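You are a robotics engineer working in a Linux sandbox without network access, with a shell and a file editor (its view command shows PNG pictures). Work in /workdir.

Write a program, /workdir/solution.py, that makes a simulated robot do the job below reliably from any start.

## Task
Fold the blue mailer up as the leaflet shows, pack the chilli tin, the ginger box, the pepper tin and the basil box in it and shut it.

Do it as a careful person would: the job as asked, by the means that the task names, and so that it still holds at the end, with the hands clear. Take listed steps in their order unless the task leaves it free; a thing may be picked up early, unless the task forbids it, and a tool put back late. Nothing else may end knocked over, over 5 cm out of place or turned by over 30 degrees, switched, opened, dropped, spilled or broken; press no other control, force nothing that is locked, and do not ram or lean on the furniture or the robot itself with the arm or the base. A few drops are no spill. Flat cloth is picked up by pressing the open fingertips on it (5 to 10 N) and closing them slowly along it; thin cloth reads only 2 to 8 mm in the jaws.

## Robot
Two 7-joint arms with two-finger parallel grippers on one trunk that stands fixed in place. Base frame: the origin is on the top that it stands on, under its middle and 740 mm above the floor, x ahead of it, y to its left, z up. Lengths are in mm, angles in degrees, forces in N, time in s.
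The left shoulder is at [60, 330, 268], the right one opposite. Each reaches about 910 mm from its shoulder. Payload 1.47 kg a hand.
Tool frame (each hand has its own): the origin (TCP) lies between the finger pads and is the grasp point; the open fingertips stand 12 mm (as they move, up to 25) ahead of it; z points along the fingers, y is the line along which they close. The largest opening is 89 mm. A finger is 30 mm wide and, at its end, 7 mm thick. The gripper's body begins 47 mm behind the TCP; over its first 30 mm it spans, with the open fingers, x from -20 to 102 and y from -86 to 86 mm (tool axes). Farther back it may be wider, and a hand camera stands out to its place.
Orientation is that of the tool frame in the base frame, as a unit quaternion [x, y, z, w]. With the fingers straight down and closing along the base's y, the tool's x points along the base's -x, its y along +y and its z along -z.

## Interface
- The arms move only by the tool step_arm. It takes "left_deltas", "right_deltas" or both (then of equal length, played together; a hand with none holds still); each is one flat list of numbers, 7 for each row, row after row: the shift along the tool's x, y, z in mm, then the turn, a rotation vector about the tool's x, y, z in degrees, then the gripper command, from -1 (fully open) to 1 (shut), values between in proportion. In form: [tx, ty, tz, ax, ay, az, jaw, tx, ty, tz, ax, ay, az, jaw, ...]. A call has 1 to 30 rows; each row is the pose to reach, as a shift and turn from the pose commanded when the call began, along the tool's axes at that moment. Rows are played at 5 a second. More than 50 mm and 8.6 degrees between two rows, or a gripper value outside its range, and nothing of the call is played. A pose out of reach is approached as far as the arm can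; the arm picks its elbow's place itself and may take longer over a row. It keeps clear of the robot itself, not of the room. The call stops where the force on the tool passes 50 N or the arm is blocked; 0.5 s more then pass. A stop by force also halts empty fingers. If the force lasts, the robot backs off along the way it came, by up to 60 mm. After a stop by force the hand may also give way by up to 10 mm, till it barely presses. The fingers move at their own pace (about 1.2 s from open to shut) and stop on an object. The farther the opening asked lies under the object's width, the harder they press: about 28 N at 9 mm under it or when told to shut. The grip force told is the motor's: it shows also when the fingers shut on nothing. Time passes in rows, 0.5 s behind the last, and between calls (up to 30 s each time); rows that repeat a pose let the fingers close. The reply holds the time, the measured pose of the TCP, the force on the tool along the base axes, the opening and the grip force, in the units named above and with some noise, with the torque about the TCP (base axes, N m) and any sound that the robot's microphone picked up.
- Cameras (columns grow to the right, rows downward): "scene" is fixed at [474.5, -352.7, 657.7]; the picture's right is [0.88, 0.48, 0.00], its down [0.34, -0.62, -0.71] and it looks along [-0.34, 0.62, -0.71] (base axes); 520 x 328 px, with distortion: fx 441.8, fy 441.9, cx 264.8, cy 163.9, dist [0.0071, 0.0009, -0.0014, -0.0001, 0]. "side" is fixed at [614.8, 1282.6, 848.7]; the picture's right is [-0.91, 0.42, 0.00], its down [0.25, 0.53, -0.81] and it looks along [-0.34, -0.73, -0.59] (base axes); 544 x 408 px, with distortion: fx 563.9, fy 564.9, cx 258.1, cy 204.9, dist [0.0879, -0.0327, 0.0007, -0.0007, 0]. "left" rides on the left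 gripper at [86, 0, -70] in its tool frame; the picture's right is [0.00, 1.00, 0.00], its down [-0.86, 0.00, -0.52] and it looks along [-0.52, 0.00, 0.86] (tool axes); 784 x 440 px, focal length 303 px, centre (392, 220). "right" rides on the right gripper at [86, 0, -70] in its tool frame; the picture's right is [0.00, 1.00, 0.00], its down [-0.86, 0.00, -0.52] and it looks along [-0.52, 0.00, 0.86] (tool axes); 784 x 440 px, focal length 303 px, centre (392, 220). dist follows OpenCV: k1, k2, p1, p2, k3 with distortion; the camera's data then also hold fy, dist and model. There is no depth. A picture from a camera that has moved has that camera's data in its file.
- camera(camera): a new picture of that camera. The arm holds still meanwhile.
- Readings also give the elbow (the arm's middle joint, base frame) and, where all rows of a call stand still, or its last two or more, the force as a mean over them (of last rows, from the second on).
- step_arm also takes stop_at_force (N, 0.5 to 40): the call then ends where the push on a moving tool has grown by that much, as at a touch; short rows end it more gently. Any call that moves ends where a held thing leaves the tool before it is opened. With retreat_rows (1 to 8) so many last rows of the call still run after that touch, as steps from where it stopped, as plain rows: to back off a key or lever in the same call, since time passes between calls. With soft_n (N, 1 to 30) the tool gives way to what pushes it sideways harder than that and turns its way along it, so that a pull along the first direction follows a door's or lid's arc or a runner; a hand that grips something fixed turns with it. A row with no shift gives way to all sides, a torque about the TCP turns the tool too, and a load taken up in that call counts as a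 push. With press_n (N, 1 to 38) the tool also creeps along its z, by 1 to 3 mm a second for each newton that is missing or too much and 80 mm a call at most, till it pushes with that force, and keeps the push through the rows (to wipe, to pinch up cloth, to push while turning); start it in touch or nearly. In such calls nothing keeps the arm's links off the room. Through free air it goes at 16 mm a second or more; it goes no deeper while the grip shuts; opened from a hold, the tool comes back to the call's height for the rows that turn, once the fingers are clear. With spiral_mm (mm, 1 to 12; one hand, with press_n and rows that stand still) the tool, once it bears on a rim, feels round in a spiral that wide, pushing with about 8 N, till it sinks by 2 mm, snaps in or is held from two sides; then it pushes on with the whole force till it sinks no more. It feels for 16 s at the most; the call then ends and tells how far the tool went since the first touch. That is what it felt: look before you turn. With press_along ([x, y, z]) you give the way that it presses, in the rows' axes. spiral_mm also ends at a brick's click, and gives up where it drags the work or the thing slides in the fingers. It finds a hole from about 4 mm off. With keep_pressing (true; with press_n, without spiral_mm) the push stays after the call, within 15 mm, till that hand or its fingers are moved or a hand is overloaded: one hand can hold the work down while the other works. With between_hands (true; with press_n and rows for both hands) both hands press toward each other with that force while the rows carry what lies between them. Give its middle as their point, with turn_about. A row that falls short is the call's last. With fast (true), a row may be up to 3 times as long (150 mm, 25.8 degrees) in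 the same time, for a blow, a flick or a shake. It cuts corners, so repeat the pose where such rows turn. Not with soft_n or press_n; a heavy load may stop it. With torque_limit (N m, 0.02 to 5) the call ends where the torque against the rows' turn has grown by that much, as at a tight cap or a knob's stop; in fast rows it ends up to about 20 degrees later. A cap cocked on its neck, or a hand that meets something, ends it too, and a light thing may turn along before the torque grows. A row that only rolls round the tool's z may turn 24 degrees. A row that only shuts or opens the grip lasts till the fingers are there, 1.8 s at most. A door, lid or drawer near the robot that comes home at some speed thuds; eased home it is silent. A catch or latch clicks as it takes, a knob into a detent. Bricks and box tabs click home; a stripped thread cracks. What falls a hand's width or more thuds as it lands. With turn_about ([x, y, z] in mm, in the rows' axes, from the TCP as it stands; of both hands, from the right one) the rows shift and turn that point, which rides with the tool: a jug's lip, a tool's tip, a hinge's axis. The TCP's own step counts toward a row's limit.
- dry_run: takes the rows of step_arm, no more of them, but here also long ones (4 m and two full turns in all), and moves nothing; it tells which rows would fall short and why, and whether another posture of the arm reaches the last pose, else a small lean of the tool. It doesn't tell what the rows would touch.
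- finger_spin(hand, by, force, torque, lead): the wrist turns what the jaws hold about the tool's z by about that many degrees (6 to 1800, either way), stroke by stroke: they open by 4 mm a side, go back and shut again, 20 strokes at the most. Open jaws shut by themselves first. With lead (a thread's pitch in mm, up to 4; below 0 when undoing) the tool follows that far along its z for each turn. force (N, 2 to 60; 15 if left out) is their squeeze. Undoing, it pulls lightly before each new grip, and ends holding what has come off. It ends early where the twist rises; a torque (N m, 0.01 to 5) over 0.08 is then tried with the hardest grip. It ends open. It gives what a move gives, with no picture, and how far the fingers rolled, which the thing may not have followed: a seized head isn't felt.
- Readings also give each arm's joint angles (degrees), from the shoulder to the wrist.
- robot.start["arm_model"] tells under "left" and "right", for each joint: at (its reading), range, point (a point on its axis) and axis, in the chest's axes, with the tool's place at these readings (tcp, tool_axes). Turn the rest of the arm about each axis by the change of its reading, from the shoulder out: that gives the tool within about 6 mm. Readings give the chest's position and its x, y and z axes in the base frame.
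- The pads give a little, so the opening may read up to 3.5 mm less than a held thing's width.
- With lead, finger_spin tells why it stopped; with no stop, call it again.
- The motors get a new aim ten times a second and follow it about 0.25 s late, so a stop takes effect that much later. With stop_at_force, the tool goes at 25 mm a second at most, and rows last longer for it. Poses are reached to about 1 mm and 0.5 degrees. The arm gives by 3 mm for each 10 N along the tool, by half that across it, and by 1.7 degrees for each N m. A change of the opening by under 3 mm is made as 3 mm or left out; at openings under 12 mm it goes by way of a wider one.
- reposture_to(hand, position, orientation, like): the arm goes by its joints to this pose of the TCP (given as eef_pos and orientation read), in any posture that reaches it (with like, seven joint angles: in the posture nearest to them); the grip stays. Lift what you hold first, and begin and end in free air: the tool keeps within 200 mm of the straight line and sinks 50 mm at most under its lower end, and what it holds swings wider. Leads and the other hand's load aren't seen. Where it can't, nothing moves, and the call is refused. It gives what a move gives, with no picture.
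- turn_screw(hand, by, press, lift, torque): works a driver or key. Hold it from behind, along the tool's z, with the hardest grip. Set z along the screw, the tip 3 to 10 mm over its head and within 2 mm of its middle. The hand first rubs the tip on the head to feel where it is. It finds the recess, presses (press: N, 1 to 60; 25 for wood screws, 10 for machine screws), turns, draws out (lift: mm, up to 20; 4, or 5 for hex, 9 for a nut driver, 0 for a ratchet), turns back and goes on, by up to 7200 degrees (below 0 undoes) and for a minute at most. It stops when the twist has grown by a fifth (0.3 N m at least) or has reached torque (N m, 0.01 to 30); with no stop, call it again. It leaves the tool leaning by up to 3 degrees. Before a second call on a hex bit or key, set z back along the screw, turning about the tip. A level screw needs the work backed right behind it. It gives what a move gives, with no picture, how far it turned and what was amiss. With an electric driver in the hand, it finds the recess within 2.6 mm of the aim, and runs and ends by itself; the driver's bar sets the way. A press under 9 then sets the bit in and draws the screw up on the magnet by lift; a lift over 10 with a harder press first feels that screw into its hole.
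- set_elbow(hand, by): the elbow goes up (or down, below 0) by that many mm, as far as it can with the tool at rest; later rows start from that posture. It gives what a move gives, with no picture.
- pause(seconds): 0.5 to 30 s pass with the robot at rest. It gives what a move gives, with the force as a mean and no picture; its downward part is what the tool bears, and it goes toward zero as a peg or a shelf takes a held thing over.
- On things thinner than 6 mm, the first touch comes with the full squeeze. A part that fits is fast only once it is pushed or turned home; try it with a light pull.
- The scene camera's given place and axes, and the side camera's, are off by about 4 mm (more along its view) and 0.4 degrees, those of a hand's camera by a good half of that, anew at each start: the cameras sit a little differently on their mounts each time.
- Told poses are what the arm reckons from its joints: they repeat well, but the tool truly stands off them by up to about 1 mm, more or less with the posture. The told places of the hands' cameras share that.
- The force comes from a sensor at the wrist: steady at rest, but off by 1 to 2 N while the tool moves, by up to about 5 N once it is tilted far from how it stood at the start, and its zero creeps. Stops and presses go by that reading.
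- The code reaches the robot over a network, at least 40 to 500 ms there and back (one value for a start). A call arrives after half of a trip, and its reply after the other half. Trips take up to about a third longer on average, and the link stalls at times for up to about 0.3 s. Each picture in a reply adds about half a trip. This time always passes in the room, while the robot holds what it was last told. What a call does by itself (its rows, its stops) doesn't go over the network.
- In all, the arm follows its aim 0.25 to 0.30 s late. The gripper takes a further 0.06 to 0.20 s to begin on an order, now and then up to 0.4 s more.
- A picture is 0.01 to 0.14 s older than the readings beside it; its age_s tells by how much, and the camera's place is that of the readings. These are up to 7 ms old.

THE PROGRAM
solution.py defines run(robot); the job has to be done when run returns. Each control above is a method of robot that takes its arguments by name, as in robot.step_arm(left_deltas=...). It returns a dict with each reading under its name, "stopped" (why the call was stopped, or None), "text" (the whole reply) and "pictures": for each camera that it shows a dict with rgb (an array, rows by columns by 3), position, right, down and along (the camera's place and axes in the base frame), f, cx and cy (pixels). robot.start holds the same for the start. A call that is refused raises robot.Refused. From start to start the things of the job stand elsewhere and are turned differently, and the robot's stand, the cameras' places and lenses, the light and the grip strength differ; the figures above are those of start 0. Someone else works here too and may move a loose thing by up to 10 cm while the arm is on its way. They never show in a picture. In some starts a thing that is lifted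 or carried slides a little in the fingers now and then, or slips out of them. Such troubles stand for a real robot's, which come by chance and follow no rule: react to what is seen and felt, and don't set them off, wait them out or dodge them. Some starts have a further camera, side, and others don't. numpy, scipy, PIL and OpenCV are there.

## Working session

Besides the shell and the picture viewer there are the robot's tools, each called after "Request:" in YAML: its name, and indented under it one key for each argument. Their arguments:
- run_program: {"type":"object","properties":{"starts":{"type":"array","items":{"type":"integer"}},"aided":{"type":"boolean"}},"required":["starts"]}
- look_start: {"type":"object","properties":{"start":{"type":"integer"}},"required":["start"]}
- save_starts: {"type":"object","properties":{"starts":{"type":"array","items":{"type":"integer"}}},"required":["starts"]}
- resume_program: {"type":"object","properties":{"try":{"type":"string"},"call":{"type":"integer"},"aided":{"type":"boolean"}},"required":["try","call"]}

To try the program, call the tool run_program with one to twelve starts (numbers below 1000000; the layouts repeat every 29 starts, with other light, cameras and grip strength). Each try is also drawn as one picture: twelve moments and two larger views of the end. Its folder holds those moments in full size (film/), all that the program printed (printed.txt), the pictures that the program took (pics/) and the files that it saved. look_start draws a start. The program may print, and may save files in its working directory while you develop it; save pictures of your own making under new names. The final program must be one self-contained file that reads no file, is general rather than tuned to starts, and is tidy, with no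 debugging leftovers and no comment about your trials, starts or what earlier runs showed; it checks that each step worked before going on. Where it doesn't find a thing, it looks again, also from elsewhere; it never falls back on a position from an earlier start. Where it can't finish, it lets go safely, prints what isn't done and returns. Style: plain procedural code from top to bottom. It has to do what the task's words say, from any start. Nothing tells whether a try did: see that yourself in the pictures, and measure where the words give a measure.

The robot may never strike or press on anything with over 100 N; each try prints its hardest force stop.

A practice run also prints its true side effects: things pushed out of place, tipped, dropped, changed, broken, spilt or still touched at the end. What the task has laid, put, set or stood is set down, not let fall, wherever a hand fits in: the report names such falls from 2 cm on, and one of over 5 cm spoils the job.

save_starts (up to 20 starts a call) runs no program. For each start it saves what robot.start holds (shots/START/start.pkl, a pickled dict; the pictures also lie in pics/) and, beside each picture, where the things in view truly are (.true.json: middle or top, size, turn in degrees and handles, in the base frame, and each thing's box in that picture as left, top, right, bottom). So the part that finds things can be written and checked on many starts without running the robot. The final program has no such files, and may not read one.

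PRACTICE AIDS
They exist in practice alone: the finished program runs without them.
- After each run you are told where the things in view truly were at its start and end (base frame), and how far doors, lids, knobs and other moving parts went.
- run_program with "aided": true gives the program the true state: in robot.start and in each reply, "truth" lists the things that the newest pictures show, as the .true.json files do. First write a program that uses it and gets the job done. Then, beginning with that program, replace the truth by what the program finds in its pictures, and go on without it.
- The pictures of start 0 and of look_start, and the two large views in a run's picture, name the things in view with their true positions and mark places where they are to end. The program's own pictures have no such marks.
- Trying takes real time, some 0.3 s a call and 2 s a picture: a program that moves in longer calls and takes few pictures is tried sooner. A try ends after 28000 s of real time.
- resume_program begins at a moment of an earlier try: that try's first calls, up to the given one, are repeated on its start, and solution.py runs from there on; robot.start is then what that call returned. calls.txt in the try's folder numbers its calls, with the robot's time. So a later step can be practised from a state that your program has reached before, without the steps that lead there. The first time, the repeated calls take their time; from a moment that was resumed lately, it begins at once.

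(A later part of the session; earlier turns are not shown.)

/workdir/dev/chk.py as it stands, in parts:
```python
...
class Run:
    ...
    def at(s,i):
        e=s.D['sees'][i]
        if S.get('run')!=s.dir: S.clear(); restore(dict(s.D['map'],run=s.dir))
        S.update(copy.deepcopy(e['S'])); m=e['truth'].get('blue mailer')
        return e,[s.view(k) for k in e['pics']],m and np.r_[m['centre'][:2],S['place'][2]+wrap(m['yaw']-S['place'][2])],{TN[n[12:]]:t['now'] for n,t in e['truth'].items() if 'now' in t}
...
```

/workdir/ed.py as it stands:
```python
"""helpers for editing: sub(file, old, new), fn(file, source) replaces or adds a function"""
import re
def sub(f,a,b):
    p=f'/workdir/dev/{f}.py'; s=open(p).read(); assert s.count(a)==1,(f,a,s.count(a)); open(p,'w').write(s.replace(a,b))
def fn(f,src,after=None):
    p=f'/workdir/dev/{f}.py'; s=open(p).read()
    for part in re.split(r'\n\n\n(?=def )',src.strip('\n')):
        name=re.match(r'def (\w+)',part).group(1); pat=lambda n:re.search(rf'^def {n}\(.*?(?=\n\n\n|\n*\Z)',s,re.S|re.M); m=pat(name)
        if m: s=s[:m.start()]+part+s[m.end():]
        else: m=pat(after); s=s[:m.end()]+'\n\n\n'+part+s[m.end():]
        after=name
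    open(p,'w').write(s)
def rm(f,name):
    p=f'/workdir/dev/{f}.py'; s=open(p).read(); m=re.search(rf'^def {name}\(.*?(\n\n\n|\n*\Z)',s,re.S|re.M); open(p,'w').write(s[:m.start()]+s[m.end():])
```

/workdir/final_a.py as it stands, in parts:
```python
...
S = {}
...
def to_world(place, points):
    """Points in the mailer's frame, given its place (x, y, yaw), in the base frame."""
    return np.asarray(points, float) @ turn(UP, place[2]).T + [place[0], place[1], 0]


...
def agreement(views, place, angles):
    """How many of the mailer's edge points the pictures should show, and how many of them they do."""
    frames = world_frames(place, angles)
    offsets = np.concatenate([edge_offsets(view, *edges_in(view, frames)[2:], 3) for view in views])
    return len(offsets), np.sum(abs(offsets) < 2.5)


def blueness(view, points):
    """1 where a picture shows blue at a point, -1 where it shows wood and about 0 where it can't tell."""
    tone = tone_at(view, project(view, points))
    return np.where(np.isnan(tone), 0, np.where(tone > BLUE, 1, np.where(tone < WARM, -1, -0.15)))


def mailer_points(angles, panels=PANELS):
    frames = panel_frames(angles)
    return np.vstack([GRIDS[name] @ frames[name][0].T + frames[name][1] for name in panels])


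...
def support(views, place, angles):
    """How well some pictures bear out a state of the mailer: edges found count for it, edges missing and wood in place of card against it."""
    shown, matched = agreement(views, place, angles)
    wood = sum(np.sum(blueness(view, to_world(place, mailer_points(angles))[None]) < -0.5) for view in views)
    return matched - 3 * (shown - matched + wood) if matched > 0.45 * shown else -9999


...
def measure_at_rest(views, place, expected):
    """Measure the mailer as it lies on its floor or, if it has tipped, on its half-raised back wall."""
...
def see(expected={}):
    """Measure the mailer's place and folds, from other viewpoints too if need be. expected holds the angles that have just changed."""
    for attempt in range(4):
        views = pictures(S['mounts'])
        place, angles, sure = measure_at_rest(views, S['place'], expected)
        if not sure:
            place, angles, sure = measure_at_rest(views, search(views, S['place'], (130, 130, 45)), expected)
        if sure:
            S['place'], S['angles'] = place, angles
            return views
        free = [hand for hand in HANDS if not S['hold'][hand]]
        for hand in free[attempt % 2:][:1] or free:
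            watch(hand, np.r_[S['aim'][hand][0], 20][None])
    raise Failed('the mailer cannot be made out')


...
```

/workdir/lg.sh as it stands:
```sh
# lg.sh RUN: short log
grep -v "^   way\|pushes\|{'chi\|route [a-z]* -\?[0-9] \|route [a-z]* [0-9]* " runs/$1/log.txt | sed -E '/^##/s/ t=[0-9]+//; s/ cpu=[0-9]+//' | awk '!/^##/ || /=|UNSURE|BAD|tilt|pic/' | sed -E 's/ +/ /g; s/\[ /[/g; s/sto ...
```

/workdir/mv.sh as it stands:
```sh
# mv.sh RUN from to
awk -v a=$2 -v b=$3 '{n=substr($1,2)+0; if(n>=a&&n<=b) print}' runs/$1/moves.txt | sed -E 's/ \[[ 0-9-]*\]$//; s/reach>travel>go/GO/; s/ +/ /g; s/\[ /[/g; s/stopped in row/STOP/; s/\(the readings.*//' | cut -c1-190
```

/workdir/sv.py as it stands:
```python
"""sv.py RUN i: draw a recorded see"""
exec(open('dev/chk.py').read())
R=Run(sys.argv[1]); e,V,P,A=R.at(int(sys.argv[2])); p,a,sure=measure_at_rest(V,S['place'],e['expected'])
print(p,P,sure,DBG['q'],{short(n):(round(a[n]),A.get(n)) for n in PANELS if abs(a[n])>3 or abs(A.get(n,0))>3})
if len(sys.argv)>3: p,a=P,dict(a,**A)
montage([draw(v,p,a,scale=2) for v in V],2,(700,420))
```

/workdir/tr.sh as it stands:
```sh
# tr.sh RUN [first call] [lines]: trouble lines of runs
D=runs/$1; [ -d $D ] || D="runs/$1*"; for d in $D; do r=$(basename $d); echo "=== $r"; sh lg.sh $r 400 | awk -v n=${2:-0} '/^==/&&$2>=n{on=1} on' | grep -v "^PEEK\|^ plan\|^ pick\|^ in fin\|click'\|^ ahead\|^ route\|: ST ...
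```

```bash
cd /workdir; sh tr.sh 078_start40404 0 14; sh tr.sh 078_start90417 0 14;  sh tr.sh 078_start305 0 24; sh tr.sh 078_start214 0 24; sh tr.sh 078_start301 0 14; sh tr.sh 078_start318 0 14
```

```text
=== 078_start40404
== 265 t=442 fold_ears -1
## 306 see28 [-0.1 -1.6 0.1] s0.5 489/532 BAD/85
fold ears: the left front ear has not stayed in
== 314 t=525 fold_ears 1 -1
## 341 see32 [0.2 -1.4 0.1] s0.5 494/534 BAD/91
fold ears: the left front ear has not stayed in
== 349 t=579 fold_ears 2 -1
## 376 see36 [-0.1 -2.2 0.2] s0.5 486/524 BAD/93
fold ears: the left front ear has not stayed in
== 384 t=633 fold_ears 3 -1
## 388 see37 [-0.1 -1.1 -0.5] s0.7 648/806 BAD front=85/79 back=71 rfe=86/86 rbe=83 ro=43/43 rt=21/15 ri=21/27/93 lbe=81
## 411 see40 [-0.1 -2.5 0.3] s0.6 488/528 BAD/93
fold ears: the left front ear has not stayed in
== 419 t=688 fold_ears 4 -1
=== 078_start90417
== 68 t=120 crease_back 
crease back: the back wall has stayed flat
== 128 t=221 crease_back 1
## 132 see10 [-0.1 3.7 0.2] tilt 21 front=55/55 back=22/22
## 138 see11 [-0.5 3.9 0.3] tilt 21 
## 147 see12 [0.2 0.7 0.3] s0.9 388/738 UNSURE tilt 12 front=88/78 back=12/22
## 152 see13 [1.3 1.2 0.1] s0.9 338/727 UNSURE tilt 12 front=88/78 back=13/22
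## 157 see14 [0.2 0.6 0.3] s0.9 373/728 UNSURE tilt 12 front=88/78 back=13/22
## 162 see15 [1.4 1.4 0.1] s0.9 334/727 UNSURE tilt 12 front=88/78 back=13/22
crease back: the mailer cannot be made out
== 171 t=299 crease_back 2
## 175 see16 [0.9 4.7 -0.6] s0.6 828/857 BAD tilt 22 front=55/55 back=23/23
## 181 see17 [0.4 4.9 -0.6] s0.6 860/916 BAD tilt 22 
## 190 see18 [0.1 0.3 0.6] s0.8 394/742 UNSURE tilt 12 front=88/78 back=13/23
=== 078_start305
== 33 t=47 raise_front 
raise front: the right arm fell short
== 435 t=813 roll_first_wall -1
roll first wall: the right arm fell short
== 508 t=946 roll_first_wall 1 -1
roll first wall: the right arm fell short
== 578 t=1081 roll_first_wall 2 -1
roll first wall: the fingers met the top of the front wall
== 596 t=1124 roll_first_wall 3 -1
roll first wall: the right arm fell short
== 665 t=1253 roll_first_wall 4 -1
roll first wall: the fingers met the top of the front wall
FAILED roll first wall
end 677 1292.4 231
=== 078_start214
== 432 t=686 raise_front 
## 444 see47 [0.5 -0.3 0.1] tilt 3/-21
## 459 see48 [1.2 3.4 0.5] tilt 2 front=95/89/-6/-10
== 459 t=724 raise_back 
raise back: the left arm fell short
== 490 t=772 raise_back 1
raise back: the left arm fell short
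== 502 t=814 raise_back 2
raise back: the left arm fell short
== 513 t=854 raise_back 3
raise back: the left arm fell short
== 524 t=896 raise_back 4
raise back: the left arm fell short
FAILED raise back
end 529 929.2 321
=== 078_start301
== 34 t=36 raise_front 
raise front: the arms have no room at the mailer
== 234 t=349 raise_front 1
raise front: the arms have no room at the mailer
== 242 t=368 raise_front 2
raise front: the arms have no room at the mailer
== 250 t=385 raise_front 3
raise front: the arms have no room at the mailer
== 258 t=402 raise_front 4
raise front: the arms have no room at the mailer
FAILED raise front
end 262 401.8 139
=== 078_start318
== 33 t=36 raise_front 
raise front: the arms have no room at the mailer
== 286 t=412 raise_front 1
raise front: the arms have no room at the mailer
== 294 t=432 raise_front 2
raise front: the arms have no room at the mailer
== 302 t=451 raise_front 3
raise front: the arms have no room at the mailer
== 310 t=468 raise_front 4
raise front: the arms have no room at the mailer
FAILED raise front
end 314 467.9 134
```

```bash
cd /workdir; cat dev/vis.py
```

```text
# ---------------------------------------------------------------- pictures

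BLUE, WARM, WOOD = 0.25, -0.25, -0.58


def prepared(name, shot):
    """A picture made ready for measuring. Its tone is high on blue card and low on wood and cut edges."""
    rgb, f, centre = np.ascontiguousarray(shot['rgb']), shot['f'], np.array([shot['cx'], shot['cy']]) - 0.5
    if shot.get('dist') is not None:
        lens, plain = (np.array([[f, 0, centre[0]], [0, fy, centre[1]], [0, 0, 1]]) for fy in (shot['fy'], f))
        rgb = cv2.undistort(rgb, lens, np.array(shot['dist'], float), None, plain)
    rgb = cv2.GaussianBlur(np.float32(rgb), (0, 0), 0.6) + 3
    arms = [arm_room(hand, *measured(hand))[0] for hand in HANDS]
    parts = [arm[:8] if hand == name else arm for hand, arm in zip(HANDS, arms)] + [(arm[:2] + arm[2:4]) / 2 for arm in arms]
    balls = np.vstack([np.vstack(parts) + [0, 0, 0, 4], S['body']])
    return dict(name=name, rgb=rgb, tone=np.log(rgb[..., 2] / rgb[..., 0]), f=f, centre=centre, balls=balls,
                eye=np.array(shot['position'], float), axes=np.array([shot['right'], shot['down'], shot['along']], float))


def pictures(names):
    return [prepared(name, S['robot'].camera(camera=name)['pictures'][name]) for name in names if name in S['mounts']]


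def project(view, points, mount=None):
    """Where points of the base frame lie in a picture, allowing for the shift and turn of the camera on its mount."""
    mount = S['mounts'][view['name']] if mount is None else mount
    local = (points - view['eye']) @ (cv2.Rodrigues(np.radians(mount[3:]))[0] @ view['axes']).T - mount[:3]
    return np.where(local[..., 2:] > 20, view['f'] * local[..., :2] / np.maximum(local[..., 2:], 20) + view['centre'], -999.0)


def sample(image, pixels):
    """An image's values at an array of pixels (rows by columns by 2); NaN outside it."""
    return cv2.remap(image, np.float32(pixels), None, cv2.INTER_LINEAR, borderValue=(np.nan,) * 3)


def tone_at(view, pixels):
    return sample(view['tone'], pixels) - S['casts'][view['name']]


def behind_robot(view, points):
    rays, centres = points - view['eye'], view['balls'][:, :3] - view['eye']
    length = np.linalg.norm(rays, axis=-1, keepdims=True)
    ahead = rays / length @ centres.T
    nearest = np.clip(ahead, 0, length)
    return (np.sum(centres ** 2, 1) - 2 * nearest * ahead + nearest ** 2 < view['balls'][:, 3] ** 2).any(-1)


# ---------------------------------------------------------------- finding the mailer

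def blank_edges():
    """Points along the panels' outlines: their panel's number, place, outward way and whether the card is cut there."""
    found = []
    for k, (name, (parent, _, _, outline)) in enumerate(PANELS.items()):
        joined = [np.float32(panel[3]) for other, panel in PANELS.items() if other == parent or panel[0] == name]
        for a, b in zip(np.array(outline), np.roll(outline, -1, 0)):
            out, count = unit([b[1] - a[1], a[0] - b[0]]), int(np.linalg.norm(b - a) / 6)
            for point in np.linspace(a, b, count + 2)[1:-1]:
                cut = all(cv2.pointPolygonTest(other, tuple(point + out), False) < 0 for other in joined)
                found.append([k, *point, 1.5, *out, 0, cut])
    found = np.array(found)
    return found[:, 0].astype(int), found[:, 1:4], found[:, 4:7], found[:, 7] > 0


EDGE_PANEL, EDGE_POINT, EDGE_OUT, EDGE_CUT = blank_edges()
PANEL_AT = np.full((640, 640), -1, np.int8)
for _k, _panel in enumerate(PANELS.values()):
    cv2.fillPoly(PANEL_AT, [np.int32(np.round(_panel[3])) + 320], _k)


def world_frames(place, angles):
    """The axes and shifts (arrays) that carry each flat panel to its place in the base frame."""
    frames = panel_frames(angles)
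    return turn(UP, place[2]) @ np.array([frames[name][0] for name in PANELS]), to_world(place, [frames[name][1] for name in PANELS])


def carried(frames, panels, points):
    return np.einsum('nij,nj->ni', frames[0][panels], points) + frames[1][panels]


def card_along(eye, frames, points):
    """How far behind each point (before it, below 0) the line of sight through it first meets card."""
    axes, shifts = frames
    start, rays = np.einsum('pij,pi->pj', axes, eye - shifts)[:, None], unit(points - eye) @ axes
    far = (1.5 - start[..., 2]) / np.where(abs(rays[..., 2]) < 1e-6, 1e-6, rays[..., 2])
    cell = np.clip(np.round(start + far[..., None] * rays) + 320, 0, 639).astype(int)
    hit = (PANEL_AT[cell[..., 1], cell[..., 0]] == np.arange(len(axes))[:, None]) & (far > 0)
    return np.where(hit, far, 9999).min(0) - np.linalg.norm(points - eye, axis=1)


def edges_in(view, frames):
    """The edge points where a picture should pass from blue to brown: their numbers, flat places, pixels and outward ways."""
    axes = frames[0][EDGE_PANEL]
    sight = unit(np.einsum('nij,ni->nj', axes, view['eye'] - carried(frames, EDGE_PANEL, EDGE_POINT)))
    facing, side = sight[:, 2:], np.sum(sight * EDGE_OUT, 1, keepdims=True)
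    face = np.sign(facing) * UP
    outward = unit(EDGE_OUT * abs(facing) - face * side)
    flat = EDGE_POINT + 1.5 * np.where(EDGE_CUT[:, None], face, outward)
    points, beside, beyond, inside, rim = (carried(frames, EDGE_PANEL, flat + by) for by in (
        0, np.cross(EDGE_OUT, UP), 4.5 * outward, -4 * outward, EDGE_OUT - 3 * face))
    pixels = project(view, points)
    normals = unit(project(view, beside) - pixels) @ [[0, 1], [-1, 0]]
    normals *= np.sign(np.sum(normals * (project(view, beyond) - pixels), 1, keepdims=True))
    depth = card_along(view['eye'], frames, np.vstack([points, beyond, inside, rim])).reshape(4, -1)
    strip = EDGE_CUT & (depth[3] > 0) & (3 * side[:, 0] * view['f'] > 2 * np.linalg.norm(points - view['eye'], axis=1))
    within = ((pixels > 4) & (pixels < np.array(view['tone'].shape[::-1]) - 5)).all(1)
    shown = within & (depth[0] > -1) & (depth[2] < 999) & ((depth[1] > 999) | strip) & ~behind_robot(view, points)
    shown &= EDGE_CUT | (abs(facing[:, 0]) > 0.15)
    return np.flatnonzero(shown), flat[shown], pixels[shown], normals[shown]


def edge_offsets(view, pixels, normals, reach):
    """How many pixels outward of each given one the nearest end of blue lies; NaN where there is none."""
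    if not len(pixels):
        return np.zeros(0)
    ts = np.arange(-reach - 3, reach + 4.0)
    line, along = pixels[:, None] + ts[:, None] * normals[:, None], (normals @ [[0, 1], [-1, 0]])[:, None]
    rgb = sum(sample(view['rgb'], line + k * along) for k in (-3, -1.5, 0, 1.5, 3)) / 5
    tone = np.log(rgb[..., 2] / rgb[..., 0]) - S['casts'][view['name']]
    windows = np.lib.stride_tricks.sliding_window_view(tone, 6, 1)
    blue, brown = windows[..., :3].max(-1), windows[..., 3:].min(-1)
    level = (blue + brown) / 2
    ends = (blue > BLUE) & (brown < 0.05) & (blue - brown > 0.4) & (windows[..., 2] >= level) & (windows[..., 3] < level)
    offsets = np.where(ends, ts[2:-3] + (windows[..., 2] - level) / np.maximum(windows[..., 2] - windows[..., 3], 1e-6), 999)
    nearest = offsets[np.arange(len(pixels)), abs(offsets).argmin(1)]
    return np.where(nearest < 999, nearest, np.nan)


def fit(views, place, angles, slack, reaches=(16, 10, 6, 4, 3), calibrate=()):
    """Fit the mailer's place, and the angles named in slack (degrees of leeway), to the edges in some pictures.

    The mounts of the cameras in calibrate are fitted as well. Returns place, angles and the place's uncertainty in mm.
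    """
    def unpack(x):
        mounts = dict(zip(calibrate, x[3 + len(slack):].reshape(-1, 6)))
        return x[:3], dict(angles, **dict(zip(slack, x[3:]))), mounts

    def pixels_at(x, found):
        where, folds, mounts = unpack(x)
        frames = world_frames(where, folds)
        return np.concatenate([np.sum(project(view, carried(frames, EDGE_PANEL[ks], flat), mounts.get(view['name'])) * normals, 1)
                               for view, (ks, flat, _, normals) in zip(views, found)])

    x = np.r_[place, [angles.get(name, 0.0) for name in slack], np.ravel([S['mounts'][name] for name in calibrate])]
    prior = np.r_[x[:3 + len(slack)], np.zeros(6 * len(calibrate))]
    stiffness = np.r_[30, 30, 15, list(slack.values()), [2, 2, 3, 0.22, 0.22, 0.22] * len(calibrate)] ** -2.0
    for reach in reaches:
        where, folds, mounts = unpack(x)
        S['mounts'].update(mounts)
        found = [edges_in(view, world_frames(where, folds)) for view in views]
        offsets = np.concatenate([edge_offsets(view, edges[2], edges[3], reach) for view, edges in zip(views, found)])
        now = pixels_at(x, found)
        slopes = np.stack([(pixels_at(x + 0.05 * way, found) - now) / 0.05 for way in np.eye(len(x))], 1)
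        slopes, offsets, step = slopes[np.isfinite(offsets)], offsets[np.isfinite(offsets)], 0 * x
        for scale in (reach, reach / 2, reach / 4, reach / 4):
            weights = 0.1 / (1 + ((offsets - slopes @ step) / scale) ** 2)
            normal = slopes.T * weights @ slopes + np.diag(stiffness)
            step = np.linalg.solve(normal, slopes.T * weights @ offsets + stiffness * (prior - x))
        x = x + step
    where, folds, mounts = unpack(x)
    S['mounts'].update(mounts)
    return where, folds, np.sqrt(np.diag(np.linalg.inv(normal))[:3] @ [1, 1, 4])


def agreement(views, place, angles):
    """How many of the mailer's edge points the pictures should show, and how many of them they do."""
    frames = world_frames(place, angles)
    offsets = np.concatenate([edge_offsets(view, *edges_in(view, frames)[2:], 3) for view in views])
    return len(offsets), np.sum(abs(offsets) < 2.5)


def blueness(view, points):
    """1 where a picture shows blue at a point, -1 where it shows wood and about 0 where it can't tell."""
    tone = tone_at(view, project(view, points))
    return np.where(np.isnan(tone), 0, np.where(tone > BLUE, 1, np.where(tone < WARM, -1, -0.15)))


def mailer_points(angles, panels=PANELS):
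    frames = panel_frames(angles)
    return np.vstack([GRIDS[name] @ frames[name][0].T + frames[name][1] for name in panels])


def climb(scores, places, sizes):
    """Of some places the best, after the better ones have been improved by ever smaller random steps."""
    random = np.random.default_rng(0)
    for count, size in zip((120, 120, 60, 30, 10, 5, 3), sizes):
        places = places[np.argsort(-np.hstack([scores(places[k:k + 4000]) for k in range(0, len(places), 4000)]))[:count]]
        tries = places[:, None] + random.normal(0, 1, (len(places), 16, len(size))) * size * (np.arange(16) > 0)[:, None]
        places = tries[np.arange(len(places)), scores(tries.reshape(-1, len(size))).reshape(-1, 16).argmax(1)]
    return places[scores(places).argmax()]


def search(views, middle, spread):
    """The place, within spread of middle, where the mailer as it is folded now covers most blue and least wood."""
    points = mailer_points(S['angles'])[::2]
    return climb(lambda places: sum(blueness(view, points_at(places, points)).mean(1) for view in views),
                 middle + np.random.default_rng(0).uniform(-1, 1, (6000, 3)) * spread, np.outer((30, 20, 12, 7, 4, 2), (1, 1, 0.4)))


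# ---------------------------------------------------------------- finding the spices
# Each spice: its length, and how much darker its top is than the label on it, in the logarithms of red, green and blue.

SPICES = {'chilli tin': (70, (0.1, 0.95, 0.95)), 'ginger box': (75, (0.03, 0.18, 0.9)),
          'pepper tin': (70, (1.1, 1.1, 1.0)), 'basil box': (75, (1.0, 0.45, 0.85))}
SPICE_WIDTH, SPICE_HEIGHT, CLEARLY = 48, 22, 0.33


def label_scores(views, name, places):
    """For each picture, how well a spice's label and the colour round it fit at some places (x, y, yaw, height of the top)."""
    length, hue = SPICES[name][0], np.eye(3, dtype=np.float32) - 0.22
    colour = np.float32(SPICES[name][1]) @ hue
    edges = [((u * length, s * 12.7, 0), (0, s, 0)) for s in SIDES for u in (-0.3, 0, 0.3)]
    edges += [((s * 0.41 * length, v, 0), (s * 0.6, 0, 0)) for s in SIDES for v in (-7, 7)]
    points = points_at(places, np.array([np.add(point, np.multiply(out, by)) for point, out in edges for by in (-5, -3, -1.3, 1.5, 4, 7)]))
    points[..., 2], scores = places[:, 3:], []
    for view in views:
        label, border = np.log(sample(view['rgb'], project(view, points))).reshape(-1, len(edges), 2, 3, 3).mean(3).transpose(2, 0, 1, 3)
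        step = (label - border) @ hue / (colour @ colour)
        match = np.tanh(2 * (step @ colour - 1.2 * np.linalg.norm(np.cross(step, colour), axis=-1))).clip(-0.15)
        tint = np.ptp(label.mean(1) - np.multiply([0, 0.4, 1], S['casts'][view['name']] - 0.2), axis=-1)
        scores.append(np.nan_to_num((match.mean(1) + match.min(1)) / 2 - np.maximum(tint - 0.2, 0)).clip(-0.05))
    return np.array(scores)


def face_scores(views, name, places, width):
    """The same for a spice that has tumbled, and shows a plain face of some width. A tin's body is bare metal."""
    length, lid = SPICES[name][0], -np.float32(SPICES[name][1])
    colours = [lid] if 'box' in name else [0 * lid] if width == SPICE_WIDTH else [lid, 0 * lid]
    edges = [((u * length, s * width / 2, 0), (0, s, 0)) for s in SIDES for u in (-0.3, 0, 0.3)]
    edges += [((s * length / 2, v * width, 0), (s, 0, 0)) for s in SIDES for v in (-0.25, 0.25)]
    points = points_at(places, np.array([np.add(point, np.multiply(out, by)) for point, out in edges for by in (-0.38 * width, -3, -1.5, 1.5, 3)]))
    points[..., 2], scores = places[:, 3:] + SPICE_WIDTH - width, []
    for view in views:
        light = np.log(sample(view['rgb'], project(view, points))).reshape(-1, len(edges), 5, 3)
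        light -= np.multiply([0, 0.4, 1], S['casts'][view['name']] - 0.1)
        tint = np.min([np.ptp(light - colour, axis=-1) / (0.2 + 0.25 * np.ptp(colour)) for colour in colours], 0)
        step = np.linalg.norm(light[:, :, 1:3].mean(2) - light[:, :, 3:].mean(2), axis=-1)
        match = np.tanh(3 * step) * (2 - tint[..., :2].max(-1)).clip(0, 1)
        scores.append(np.nan_to_num((match.mean(1) + np.sort(match, 1)[:, :2].mean(1)) / 2 - 0.2).clip(0) * ~behind_robot(view, points[:, 0]))
    return np.array(scores)


def find_spice(views, name, spots, top):
    """The place of a spice that lies near one of some spots, and how clearly the pictures show it there."""
    def best(scores):
        place = climb(lambda places: scores(places).sum(0) - ((places[:, 3] - top) / 25) ** 2,
                      np.array([[x, y, yaw, top] for x, y in spots for yaw in range(0, 180, 20)]),
                      np.outer((4, 3, 2, 1.3, 0.8, 0.5, 0.3), (1, 1, 2, 0.4)))
        return place, np.sort(scores(place[None])[:, 0])

    place, scores = best(lambda places: label_scores(views, name, places))
    if scores[-1] > CLEARLY or name not in S['lifted']:
        return place, scores[-1]
    faces = [best(lambda places: face_scores(views, name, places, width)) for width in (SPICE_WIDTH, SPICE_HEIGHT)]
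    return max([(place, scores[-1])] + [(face, shown[-2:].mean()) for face, shown in faces], key=lambda found: found[1])
```

```bash
cd /workdir; export OMP_NUM_THREADS=1 OPENBLAS_NUM_THREADS=1; grep "see2[678]\|see3[0-3]" runs/078_start40404/log.txt | cut -c1-220; python sv.py 078_start40404 28; cat dev/chk.py | head -60
```

```text
## 287 see26 t=472 [335.3  90.3 474.1] [ 0.3 -1.7  0.1] s0.5 384/418    
## 296 see27 t=492 [335.1  90.7 474.1] [ 0.1 -1.3  0.1] s0.5 490/542    lbe=85/81
## 306 see28 t=511 [334.9  90.4 474.1] [-0.1 -1.6  0.1] s0.5 489/532  BAD  lfe=-2/85
## 323 see30 t=537 [336.6  92.  474. ] [ 0.6 -1.   0. ] s0.6 571/646    lfe=0/85
## 332 see31 t=546 [337.   93.  474.1] [ 0.  -1.   0.1] s0.5 562/610    lfe=0/85
## 341 see32 t=565 [337.2  92.6 474.1] [ 0.2 -1.4  0.1] s0.5 494/534  BAD  lfe=-2/91
## 353 see33 t=579 [336.3  93.7 474.4] [-0.7 -0.3  0.4] s0.7 640/812    front=85/79 back=71 lid=-1/2 flap=3/1 rfe=87/86 rbe=83/82 rw=1/0 ro=43/43 rt=23/15 ri=19/27 lfe=0 lbe=82 lw=-1 lo=-2 lt=2 li=2/0
[334.9  90.4 474.1] [335.  92. 474.] True ['s0.5 489/532'] {'front': (90, 89.8), 'back': (70, 69.3), 'rfe': (87, 86.2), 'rbe': (81, 82.1), 'ro': (41, 43.4), 'rt': (26, 14.7), 'ri': (17, 26.7), 'lfe': (-2, 84.9), 'lbe': (85, None)}
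import sys; sys.path.insert(0,'.'); sys.path.insert(0,'dev')
import tr,types,time,os
import build; build.write(f'/tmp/sol{os.getpid()%50}.py'); exec(compile(open(f'/tmp/sol{os.getpid()%50}.py').read(),f'/tmp/sol{os.getpid()%50}.py','exec'))
def boxd(P,lo,hi):
    d=np.maximum(np.array(lo)-P,P-np.array(hi)); return np.linalg.norm(np.maximum(d,0),axis=1)+np.minimum(d.max(1),0)
def segd(P,a,b,r,hx):
    a,b=np.array(a,float),np.array(b,float); Q=P[:,1:]; t=np.clip((Q-a)@(b-a)/((b-a)@(b-a)),0,1); d=np.c_[np.linalg.norm(Q-a-t[:,None]*(b-a),axis=1)-r,abs(P[:,0])-hx]
    return np.linalg.norm(np.maximum(d,0),axis=1)+np.minimum(d.max(1),0)
def handd(pose,P):
    P=(P-pose[0])@pose[1]; w=pose[2]/2; t=tip_length(pose[2]); Q=P.copy(); Q[:,1]=abs(Q[:,1])
    ey,ez=np.interp(2*w,[0,50,89],[45,67,81]),np.interp(2*w,[0,50,89],[-41,-51,-67])
    return {'tip':boxd(Q,[-15,w,t-9],[15,w+6.5,t]),'finger':boxd(Q,[-15.5,w,t-46],[15.5,w+13,t-9]),
      'link':np.minimum(np.minimum(segd(Q,(w+9,t-47),(w+20,t-59),6,14),segd(Q,(w+20,t-59),(ey,ez),6,8)),segd(Q,(w+9,t-47),(14,-50),6,14)),
      'body':boxd(Q,[-22,-47,-150],[27,47,-52])-5,'bbox':boxd(Q,[-57,-17,-121],[-30,17,-80]),'cam':boxd(Q,[76,-21,-98],[111,21,-63]),
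      'wrist':np.where(P[:,2]<-130,np.hypot(P[:,0],P[:,1])-48,999)}
def panel_pts(angles,names=None):
    F=panel_frames(angles); out={}
    for n,(_,_,_,o) in PANELS.items():
        o=np.array(o,float); pts=[a+(b-a)*k for a,b in zip(o,np.roll(o,-1,0)) for k in np.linspace(0,1,int(np.linalg.norm(b-a)/3)+2)]
        c=o.astype(np.float32)
        pts+=[(u,v) for u in np.arange(o[:,0].min(),o[:,0].max(),6) for v in np.arange(o[:,1].min(),o[:,1].max(),6) if cv2.pointPolygonTest(c,(float(u),float(v)),False)>0]
        out[n]=np.c_[np.array(pts),np.full(len(pts),1.5)]@F[n][0].T+F[n][1]
    return out
def check(pose,angles,lim=5,tag=''):
    o=[]
    for n,P in panel_pts(angles).items():
        for k,d in handd(pose,P).items():
            if d.min()-1.5<lim: o.append(f'{n}/{k}:{d.min()-1.5:.0f}')
    print(tag,pose[0]+pose[1][:,2]*tip_length(pose[2]),' '.join(o))
def lims(h,ps):
    tcp,ax,jaw=stacked(ps); b=arm_room(h,tcp,ax,jaw)[0]; e,wr,j,reach=posture(h,tcp,ax)
    d={'reach':reach.min()-15,'j6':2*(j[:,5].min()+15),'j4':3*(178-j[:,3].max()),'j7':175-abs(j[:,6]).max(),'j2':3*(j[:,1].min()+38),'j5':135-abs(j[:,4]).max(),'stand':gap(b[:,:-3],S['stand'][h]).min(),'map':(mapped('clear',b)-b[...,3]).min(),'table':(mapped('table', tcp) + 10 * np.maximum(tcp[..., 2] - 29, 0)).min()}
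    return b,' '.join(f'{k}={v:.0f}' for k,v in d.items() if v<18)
def why(place,task,workers=HANDS):
    room,w,hold,ch=best_way(np.array(place,float),task,workers); out=f'{room:.0f} {w[0]}'
    if hold: H,t=lims(OTHER[w],[placed(place,hold)]); out+=f' hold {hold[0][:2]} {heading(hold[1][:,0]):.0f} {t}'
    for job,k in zip(task[0],ch):
        st=job[k]; B,t=lims(w,[placed(place,p) for p in st]); out+=f' | st {st[0][0][0]:.0f} {heading(st[0][1][:,0]):.0f} {t}'
        if hold: a,b=B[:,:,None],H[:,None]; D=np.linalg.norm(a[...,:3]-b[...,:3],axis=-1)-a[...,3]-b[...,3]; out+=f' gap {D.min():.0f} {[int(i) for i in np.unravel_index(D.argmin(),D.shape)]}'
    return out
def draw(view,place,angles,reach=3,scale=1):
    im=np.uint8(np.clip(view['rgb'][...,::-1]*1.25,0,255)).copy(); im=cv2.resize(im,None,fx=scale,fy=scale)
    ks,_,px,n=edges_in(view,world_frames(place,angles)); o=edge_offsets(view,px,n,reach)
    for p,d in zip(px,o): cv2.circle(im,tuple(np.int32(((p+.5)*scale-.5)*16)),16,(0,255,0) if abs(d)<1.2 else (0,255,255) if abs(d)<99 else (0,0,255),-1,16,4)
    return im
def montage(ims,c,size=None,f='/tmp/m.png'):
    size=size or ims[0].shape[1::-1]; ims=[cv2.resize(i,size,interpolation=cv2.INTER_AREA) for i in ims]
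    while len(ims)%c: ims.append(ims[0]*0)
    cv2.imwrite(f,np.vstack([np.hstack(ims[i:i+c]) for i in range(0,len(ims),c)]))
def boot(s):
    begin(types.SimpleNamespace(start=tr.start(s))); return [prepared(n,p) for n,p in S['reply']['pictures'].items()]
import pickle,glob,os
def surveyed(s):
    V0=boot(s); V=[]
    RR=pickle.load(open(f'runs/034_start{s}/shots.pkl','rb')); setpose('right',RR[4]['pictures']['right'])
    for r in RR:
        for n,p in r['pictures'].items(): setpose(n,p)
        V+=[prepared(n,p) for n,p in r['pictures'].items()]
    for h in HANDS: S['aim'][h]=measured(h)
    return V0,V
```

View /tmp/m.png

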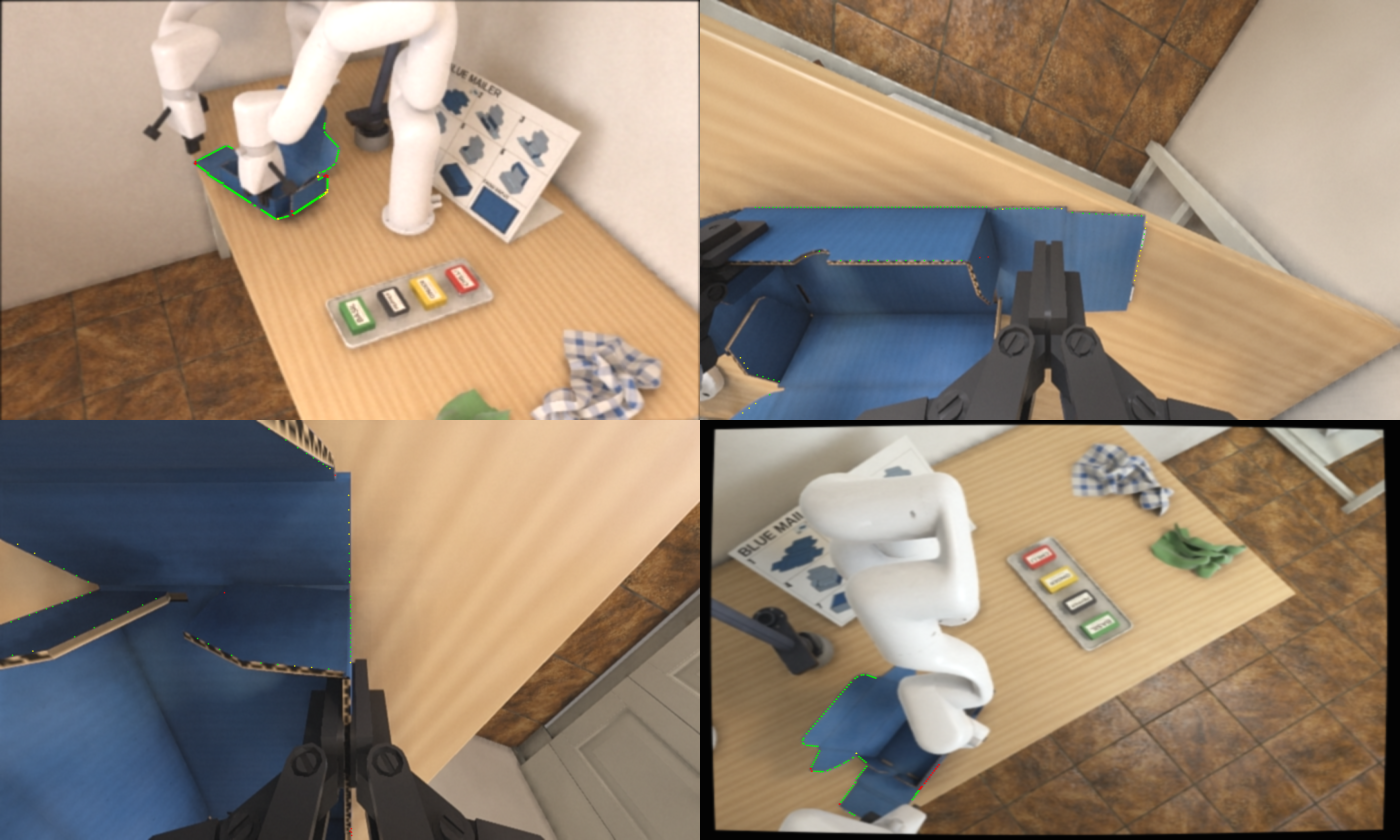

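```bash
cd /workdir; export OMP_NUM_THREADS=1 OPENBLAS_NUM_THREADS=1; sed -n 60,95p dev/chk.py; cat ev.py; cat > /tmp/a.py <<'E'
exec(open('dev/chk.py').read())
R=Run('078_start40404'); e,V,P,A=R.at(28); print(e['expected'])
p,a,sure=measure_at_rest(V,S['place'],e['expected'])
for ang in (0,3,6,12,30,60,75,81,84,87,90):
    t=dict(a,**{'left front ear':ang}); print(ang,support(V,p,t),[agreement([v],p,t) for v in V],[int(np.sum(blueness(v,to_world(p,mailer_points(t))[None])<-.5)) for v in V])
E
python /tmp/a.py | sed 's/np.int64//g'
```

```text
    return V0,V
SURV=[11,20,27,28,15,24,0,21,147,26]
def setpose(n,p):
    if n not in HANDS: return
    y=unit(p['right']); z=unit(.856*np.array(p['along'])-.517*np.array(p['down'])); R=np.c_[np.cross(y,z),y,z]
    S['reply']=dict(S['reply'],**{n+'_eef_pos':p['position']-R@[86,0,-70],n+'_orientation':Rotation.from_matrix(R).as_quat(),n+'_opening':0.0})
def load(s):
    S.clear(); S.update(spices={},packed=[],waiting=None,ample=AMPLE); S.update(pickle.load(open(f'maps/{s}.pkl','rb')))
class Run:
    def __init__(s,name):
        s.dir=glob.glob(f'runs/{name}')[0]; s.D=pickle.load(open(s.dir+'/dbg.pkl','rb'))
        s.files=sorted(glob.glob(s.dir+'/pics/*.png'),key=lambda f:int(os.path.basename(f).split('_')[0]))[-len(s.D['pics']):]
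    def view(s,k):
        name,meta,reply,n=s.D['pics'][k]; assert name in os.path.basename(s.files[k]); S['reply']=reply
        return prepared(name,dict(meta,rgb=cv2.imread(s.files[k])[...,::-1]))
    def at(s,i):
        e=s.D['sees'][i]
        if S.get('run')!=s.dir: S.clear(); restore(dict(s.D['map'],run=s.dir))
        S.update(copy.deepcopy(e['S'])); m=e['truth'].get('blue mailer')
        return e,[s.view(k) for k in e['pics']],m and np.r_[m['centre'][:2],S['place'][2]+wrap(m['yaw']-S['place'][2])],{TN[n[12:]]:t['now'] for n,t in e['truth'].items() if 'now' in t}
def plan_view(places=(),poses={},k=0.6):
    """top view: x up, y left"""
    P=lambda p:(int((700-p[1])*k),int((750-p[0])*k))
    g=np.dstack([*np.meshgrid(750-np.arange(int(1000*k))/k,700-np.arange(int(1400*k))/k,indexing='ij'),np.zeros((int(1000*k),int(1400*k)))])
    im=np.full(g.shape,60,np.uint8); im[mapped('table',g)>0]=(170,200,220); im[mapped('clear',g)<0]=(60,60,200)
    for f in (POLE_BALLS[0],*S['shoulder'].values()): cv2.circle(im,P(f),int(63*k),(255,255,255),-1)
    for i,p in enumerate(places):
        F=panel_frames(S['angles'])
        for n,(_,_,_,o) in PANELS.items(): cv2.polylines(im,[np.int32([P(to_world(p,F[n][0]@[u,v,0]+F[n][1])) for u,v in o])],True,[(255,0,0),(0,150,0),(200,0,200),(0,120,255)][i%4],1)
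    for h,pose in poses.items():
        for b in arm_balls(h,[pose]): cv2.circle(im,P(b),int(b[3]*k),(0,0,0) if h=='left' else (0,0,255),1)
    return im

def state_at(run,n):
    D=pickle.load(open(f'runs/{run}/dbg.pkl','rb')); boot(int(run.split('start')[1])%29)
    restore(dict([x for x in D['notes'] if x[0]<=n][-1][3],**D['map'])); return D
"""ev.py RUNGLOB...: measure() on recorded sees; prints the wrong or unsure ones"""
exec(open('dev/chk.py').read())
from multiprocessing import Pool
def one(d):
    R=Run(os.path.basename(d)); out=[]; E=[]
    for i in range(len(R.D['sees'])):
        if R.D['sees'][i]['step']=='survey': continue
        e,V,P,A=R.at(i)
        if e['expected']=={'lid':84}: e['expected']['flap']=95; S['angles']['flap']=67
        p,a,sure=measure_at_rest(V,S['place'],e['expected']); err=to_mailer((0,0,p[2]),p-P) if P is not None else np.zeros(3)
        w={short(n):(round(a[n]),round(A[n])) for n in A if abs(a[n]-A[n])>(16 if 'top' in n or 'inner' in n else 6)}
        if sure: E.append(err)
        if w or not sure or abs(err).max()>3.5: out.append(f"{d[5:]} {i} {e['step']} {err} {'' if sure else 'UNSURE'} {DBG['q']} {w} n={len(e['expected'])}")
    return out,E
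with Pool(2) as P: res=P.map(one,sorted(sum([glob.glob('runs/'+g) for g in sys.argv[1:]],[])),1)
for o,_ in res: print(*o,sep='\n')
E=np.vstack([e for _,e in res if e]); print(len(E),E.mean(0),E.std(0))
{'left front ear': 84}
0 116 [(203, 194), (139, 130), (76, 68), (117, 99)] [15, 26, 29, 11]
3 102 [(203, 194), (139, 124), (73, 68), (118, 100)] [15, 26, 29, 11]
6 103 [(200, 191), (136, 123), (73, 68), (117, 99)] [15, 26, 29, 11]
12 98 [(197, 188), (133, 122), (74, 68), (113, 95)] [15, 26, 29, 11]
30 107 [(195, 186), (132, 122), (74, 68), (110, 94)] [15, 26, 28, 11]
60 86 [(195, 186), (131, 122), (74, 68), (118, 94)] [15, 26, 28, 11]
75 86 [(195, 186), (131, 122), (74, 68), (118, 94)] [15, 26, 28, 11]
81 83 [(195, 186), (131, 122), (74, 68), (118, 94)] [15, 26, 29, 11]
84 77 [(195, 186), (132, 122), (74, 68), (118, 94)] [15, 27, 29, 11]
87 80 [(195, 186), (132, 122), (74, 68), (118, 94)] [15, 26, 29, 11]
90 81 [(195, 186), (132, 123), (74, 68), (118, 94)] [15, 27, 29, 11]
```

```bash
cd /workdir; cp -r dev dev_bak10; python - <<'E'
from ed import *
sub('ops','''    """Measure the mailer's place and folds, from other viewpoints too if need be. expected holds the angles that have just changed."""''','''    """Measure the mailer's place and folds. expected holds the angles that have just changed.

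    What is unclear or comes as a surprise is looked at again from another viewpoint.
    """''')
sub('ops','''        if sure:
            S['place']''','''        if sure and (attempt or all(abs(angles[name] - angle) < 20 for name, angle in expected.items())):
            S['place']''')
E
sh mv.sh 078_start90417 84 127 | cut -c1-130; grep "^## *\(1[012][0-9]\|9[0-9]\) \|plan" runs/078_start90417/log.txt | head -8 | cut -c1-170; for r in runs/078* runs/077*; do echo -n "$(basename $r | cut -c10-):"; awk '/^== .*crease_back/{on=1} /^== .*raise_front/{on=0} on' $r/log.txt | grep -o " back=[0-9/]*" | tail -1; done | tr '\n' ' '
```

```text
 #84 t=158 l prepare>carry tip [128.5 -115.2 30.3] F [0.2 -0.6 4.7] oF [-0.3 0. 0.4] op 2.7 g25 
 #89 t=162 l pinch_front>let_go tip [-70.8 -90.5 27.9] F [-0.1 -0.3 0.3] oF [-0. 0.3 0.3] op 71.8 
 #90 t=163 l pinch_front>let_go>rise tip [-71.1 -90.5 105.9] F [-0.4 -0.1 0.8] oF [0.1 0.1 0.3] op 71.8 
 #91 t=167 l pinch_front>GO>swing tip [72.4 -78.1 84.9] F [-0.3 -0.3 0.4] oF [0.1 0. 0.2] op 71.8 
 #92 t=168 l pinch_front>GO tip [72.3 -77.9 80. ] F [-0.2 -0.3 0.4] oF [0.1 0.1 0.1] op 48.8 
 #97 t=171 l pinch_front>GO tip [72. -77.9 80. ] F [-0.1 -0.3 0.6] oF [0. 0. 0.3] op 48.8 
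 #98 t=174 l pinch_front tip [72.2 -77.8 30. ] F [-0.2 -0.3 0.8] oF [-0. 0.2 0.2] op 48.8 
 #99 t=177 l pinch_front tip [72.3 -61.4 30.9] F [1. -1.3 4.8] oF [0.1 0.3 0.3] op 2.7 g25 
 #100 t=178 l pinch_front>squeeze tip [72.1 -61.2 30.9] F [-0.7 -0.3 3. ] oF [-0. 0.2 0.2] op 2.7 g25 
 #101 t=179 l pinch_front tip [72.1 -60.9 30.9] F [-0.1 -2.2 7.8] oF [0.1 0.2 0.2] op 2.7 g25 
 #106 t=182 r press_down>GO tip [-58.6 97.7 31.9] F [0. 0. 0.] oF [-0.6 -1.6 7. ] op 0.0 g22 
 #107 t=184 r press_down tip [-59. 97.1 5.6] F [7.1 1.4 18.2] oF [-0.4 -1.9 7.7] op 0.0 g23 
 #108 t=186 r press_down>lean_on tip [-59.1 97.1 5.6] F [3.5 1.1 17.5] oF [-0.3 -1.5 8.2] op 0.0 g22 
 #109 t=187 r press_down>lean_on tip [-59. 97.2 5.6] F [-0.1 0.2 16.5] oF [-0.2 -2. 7.4] op 0.0 g22 
 #110 t=189 r press_down>bear_down tip [-59. 97.2 5.6] F [1.3 0.3 20.1] oF [0.1 -1.5 8. ] op 0.0 g22 
 #111 t=192 l tip [71.9 27.3 148.3] F [-0.1 -3.5 2.3] oF [2.5 1.7 21. ] op 3.1 g26 
 #113 t=200 l tip [72.5 -28.6 113.2] F [1.8 -0.8 1.2] oF [2.5 1.7 21.3] op 3.1 g25 
 #114 t=201 r let_go tip [-54.7 98.2 26.4] F [-0.4 -0.2 -0.1] oF [-0.3 -0.3 0.6] op 0.0 g22 
 #115 t=204 r watch>go tip [-234.5 112.5 194.5] F [-0. 0.4 0.3] oF [0. -0.3 0.5] op 0.0 g22 
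 #116 t=206 l tip [71. -61.3 30.6] F [0.1 -0.4 5.2] oF [-0. 0.6 0.3] op 2.7 g25 
 #121 t=209 r watch>go tip [-233.1 112.7 194.3] F [-0.1 0.5 0.2] oF [-0.3 -0.6 5.6] op 0.0 g22 
 #122 t=211 l let_go tip [72.6 -90.7 28.7] F [0. -0.1 0.7] oF [-0. 0.6 0.3] op 71.8 
 #123 t=212 l let_go>rise tip [72.6 -90.8 141.3] F [0. -0.5 0.7] oF [-0. 0.4 0.3] op 71.8 
 #124 t=213 l rise tip [72.6 -99.6 151. ] F [0.2 -0.4 0.6] oF [-0.1 0.6 0.3] op 71.8 
 #125 t=218 l watch>go>swing tip [-72.6 -230.2 200.7] F [0. -0.3 0.5] oF [0.1 0.6 0.4] op 71.8 
 #126 t=218 l watch>go tip [-72.5 -230.1 200.6] F [0.1 -0.2 0.5] oF [-0. 0.5 0.4] op 71.8 
 #127 t=220 r watch>go tip [-233.1 103.9 194.3] F [-0. 0.1 0.2] oF [0.1 -0.3 0.5] op 0.0 g22 
   plan 36 right (array([45., 44., 28.]), 180) [1]
   plan 18 left (array([-64., 102.,  31.]), 135) [6]
## 96 see7 t=168 [ 289.1 -111.1  178.6] [-0.9 -0.1 -0.4] s0.6 800/842    
## 105 see8 t=179 [ 288.4 -112.3  178.3] [-0.6 -0.3  0.3] s0.6 736/802    
## 120 see9 t=206 [ 289.3 -112.8  178.4] [ 0.3 -0.8  0.4] s0.8 647/723    back=14/14
   plan 23 left (array([-64., 102.,  31.]), 135) [6]
   plan 24 left (array([-64., 102.,  31.]), 135) [6]
   plan 24 left (array([-64., 102.,  31.]), 135) [6]
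214: back=35/34 219: back=34/34 266310: back=35/34 301:305: back=35/34 317: back=33/34 318:40404: back=35/34 500001: back=34/33 731245: back=34/34 90417: back=16/24 999983: back=34/34 203: back=32/32 211: back=32/31 214:216: back=32/31 219: back=31/31 223: back=32/32 224: back=32/31 229: back=33/31 28: back=31/31 7: back=33/32 
```

```bash
cd /workdir; export OMP_NUM_THREADS=1 OPENBLAS_NUM_THREADS=1; for r in runs/078* runs/077* runs/069_start18 runs/071_start11; do n=$(grep "^== .*crease_back" $r/log.txt | head -1 | awk '{print $2}'); [ -z "$n" ] && continue; echo -n "$(basename $r | cut -c10-): "; awk '/^== .*crease_back/{on=1} /^== .*raise_front/{on=0} on' $r/log.txt | grep -o "plan.*\| back=[0-9/]*" | head -2 | sed 's/array//; s/  */ /g; s/\.//g' | tr '\n' ' '; sh mv.sh $(basename $r) $n $((n+120)) | grep -A1 "bear_down" | head -2 | sed -E 's/#[0-9]+ t=[0-9]+ . //; s/press_down>bear_down//; s/ op.*//' | awk 'NR==1{sub(/ oF.*/,"")} {printf "%s",$0}'; echo; done;  python sv.py 078_start90417 9
```

```text
214: plan 2 right (([ 64, 102, 31]), 45) [4]  back=35/34   tip [59.7 96.4 6.1] F [0.7 5.7 20.7] tip [38.9 29.6 148.9] F [-0.3 -4.2 2.8] oF [0.4 5.9 20.9]
219: plan 30 left (([ 70, 103, 28]), 180) [1]  back=34/34   tip [69.7 103. 1.5] F [1.4 2.3 19.8] tip [-71.3 26.9 148.7] F [-2.5 -3.9 2.7] oF [1.7 2.4 19.9]
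266310: plan 36 left (([30 , 995, 31 ]), 90) [1]  back=35/34   tip [30.2 92.9 6.1] F [1.8 -0.9 19.4] tip [-74.7 27.4 148.2] F [-0.7 -3. 1.9] oF [1.5 -0.2 19. ]
305: plan 18 left (([-30 , 995, 31 ]), 90) [1]  back=35/34   tip [-30.5 93.2 5.5] F [1.4 1.3 19.6] tip [-70.8 27.7 148.6] F [0.5 -3. 1.3] oF [1.6 1.3 19.3]
317: plan 16 right (([ 64, 102, 31]), 45) [1]  back=33/34   tip [59.5 97.8 5.2] F [5.9 -2.9 20.9] tip [-72.5 27.8 148.8] F [-2.9 -2.9 1.1] oF [4.8 -1.8 19.9]
40404: plan 25 right (([ 64, 102, 31]), 45) [1]  back=35/34   tip [60.3 97.5 5.7] F [-3.3 -0.4 20.1] tip [-71.6 29. 148.1] F [0.6 -3.7 2.4] oF [-3.2 1.5 20.3]
500001: plan 37 right (([-70, 103, 28]), 0) [6]  back=34/33   tip [-69.2 103.1 2.1] F [-1.9 0.7 18.5] tip [72.2 28.3 148.5] F [3. -3.5 1.9] oF [-2.4 0.3 20.9]
731245: plan 30 left (([ 64, 102, 31]), 45) [3]  back=34/34   tip [59.5 97.6 5.5] F [2.5 -2.8 20.3] tip [-39. 28.1 149. ] F [-2.5 -4.3 4.3] oF [2.4 0.4 19.4]
90417: plan 18 left (([-64, 102, 31]), 135) [6]  back=14/14   tip [-59. 97.2 5.6] F [1.3 0.3 20.1] tip [71.9 27.3 148.3] F [-0.1 -3.5 2.3] oF [2.5 1.7 21. ]
999983: plan 22 left (([ 64, 102, 31]), 45) [3]  back=34/34   tip [58.9 97.9 5.6] F [0.8 -0.7 19.6] tip [-41.1 27.2 148.7] F [-4.4 -4.5 4.6] oF [1. -0.3 19.7]
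203: plan 24 left (([ 70, 103, 28]), 180) [1]  back=32/32   tip [70.4 103.3 1.9] F [1. 2.4 18.7] tip [-71.6 29.6 148.8] F [-0.4 -3.5 2. ] oF [1.4 2.9 21.1]
211: plan 22 right (([-718, 1058, 31 ]), 165) [6]  back=32/31   tip [-65.5 104.1 5.8] F [-1.7 -1.3 19.5] tip [72. 24.2 147.6] F [2.6 -2.6 0.5] oF [-1.8 -1.3 19.5]
216: plan 33 right (([-718, 1058, 31 ]), 165) [6]  back=32/31   tip [-65. 104.1 5.7] F [-3.1 -2.1 20.7] tip [74.7 25.6 149.4] F [3.5 -2.7 1.1] oF [-1.2 -1.6 19.2]
219: plan 37 left (([ 64, 102, 31]), 45) [1]  back=31/31   tip [59.1 97.3 5.5] F [1.1 -1.9 18.9] tip [-74.1 27.8 147.8] F [-1.7 -2.9 0. ] oF [2.5 -2.4 22.2]
223: plan 19 right (([ 70, 103, 28]), 90) [1]  back=32/32   tip [69.8 103.6 1.8] F [2.9 -1.2 19. ] tip [-72.3 28. 148.2] F [-1.5 -3.7 2.7] oF [2.6 -0.3 19. ]
224: plan 21 right (([-718, 1058, 31 ]), 165) [4]  back=32/31   tip [-65.3 104.1 5.9] F [-2.6 0.6 20. ] tip [41.2 27.7 148.6] F [3.8 -3.5 2. ] oF [-1. -0.8 19.1]
229: plan 30 right (([-718, 1058, 31 ]), 165) [6]  back=33/31   tip [-65.5 104.7 6.3] F [-3.1 -1.6 22. ] tip [72.2 25.5 148.3] F [2.8 -2.6 2. ] oF [-1. -1.3 20.4]
28: plan 22 right (([ 64, 102, 31]), 45) [1]  back=31/31   tip [59.4 97.6 5.4] F [-2.3 0.3 19.9] tip [-73.6 28.3 148.2] F [-2. -3.4 2.5] oF [-2.2 0.4 19.8]
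7: plan 23 right (([ 64, 102, 31]), 45) [1]  back=33/32   tip [59.3 97.3 5.7] F [-3.5 -0. 20.2] tip [-71.9 29. 148.6] F [-0.4 -3.3 2.8] oF [-3.2 0.4 19.7]
18: plan 31 right (([-64, 102, 31]), 135) [4]  back=24/23   tip [-59.2 97.7 5.8] F [-3. -2.5 20. ] tip [41.6 20.6 146. ] F [5.3 -5.7 4.7] oF [-2.1 -1.2 19.4]
11: plan 2 left (([-718, 1058, 31 ]), 165) [7]  back=11/10   tip [-65.5 103. 5.3] F [-0.3 2.8 19.5] tip [73.8 27.6 147.7] F [3.6 -3.1 1.9] oF [-0. 2.3 19.1]
[ 289.3 -112.8  178.4] [ 289. -112.  178.] True ['s0.8 647/723'] {'front': (90, 89.7), 'back': (14, 14.4)}
```

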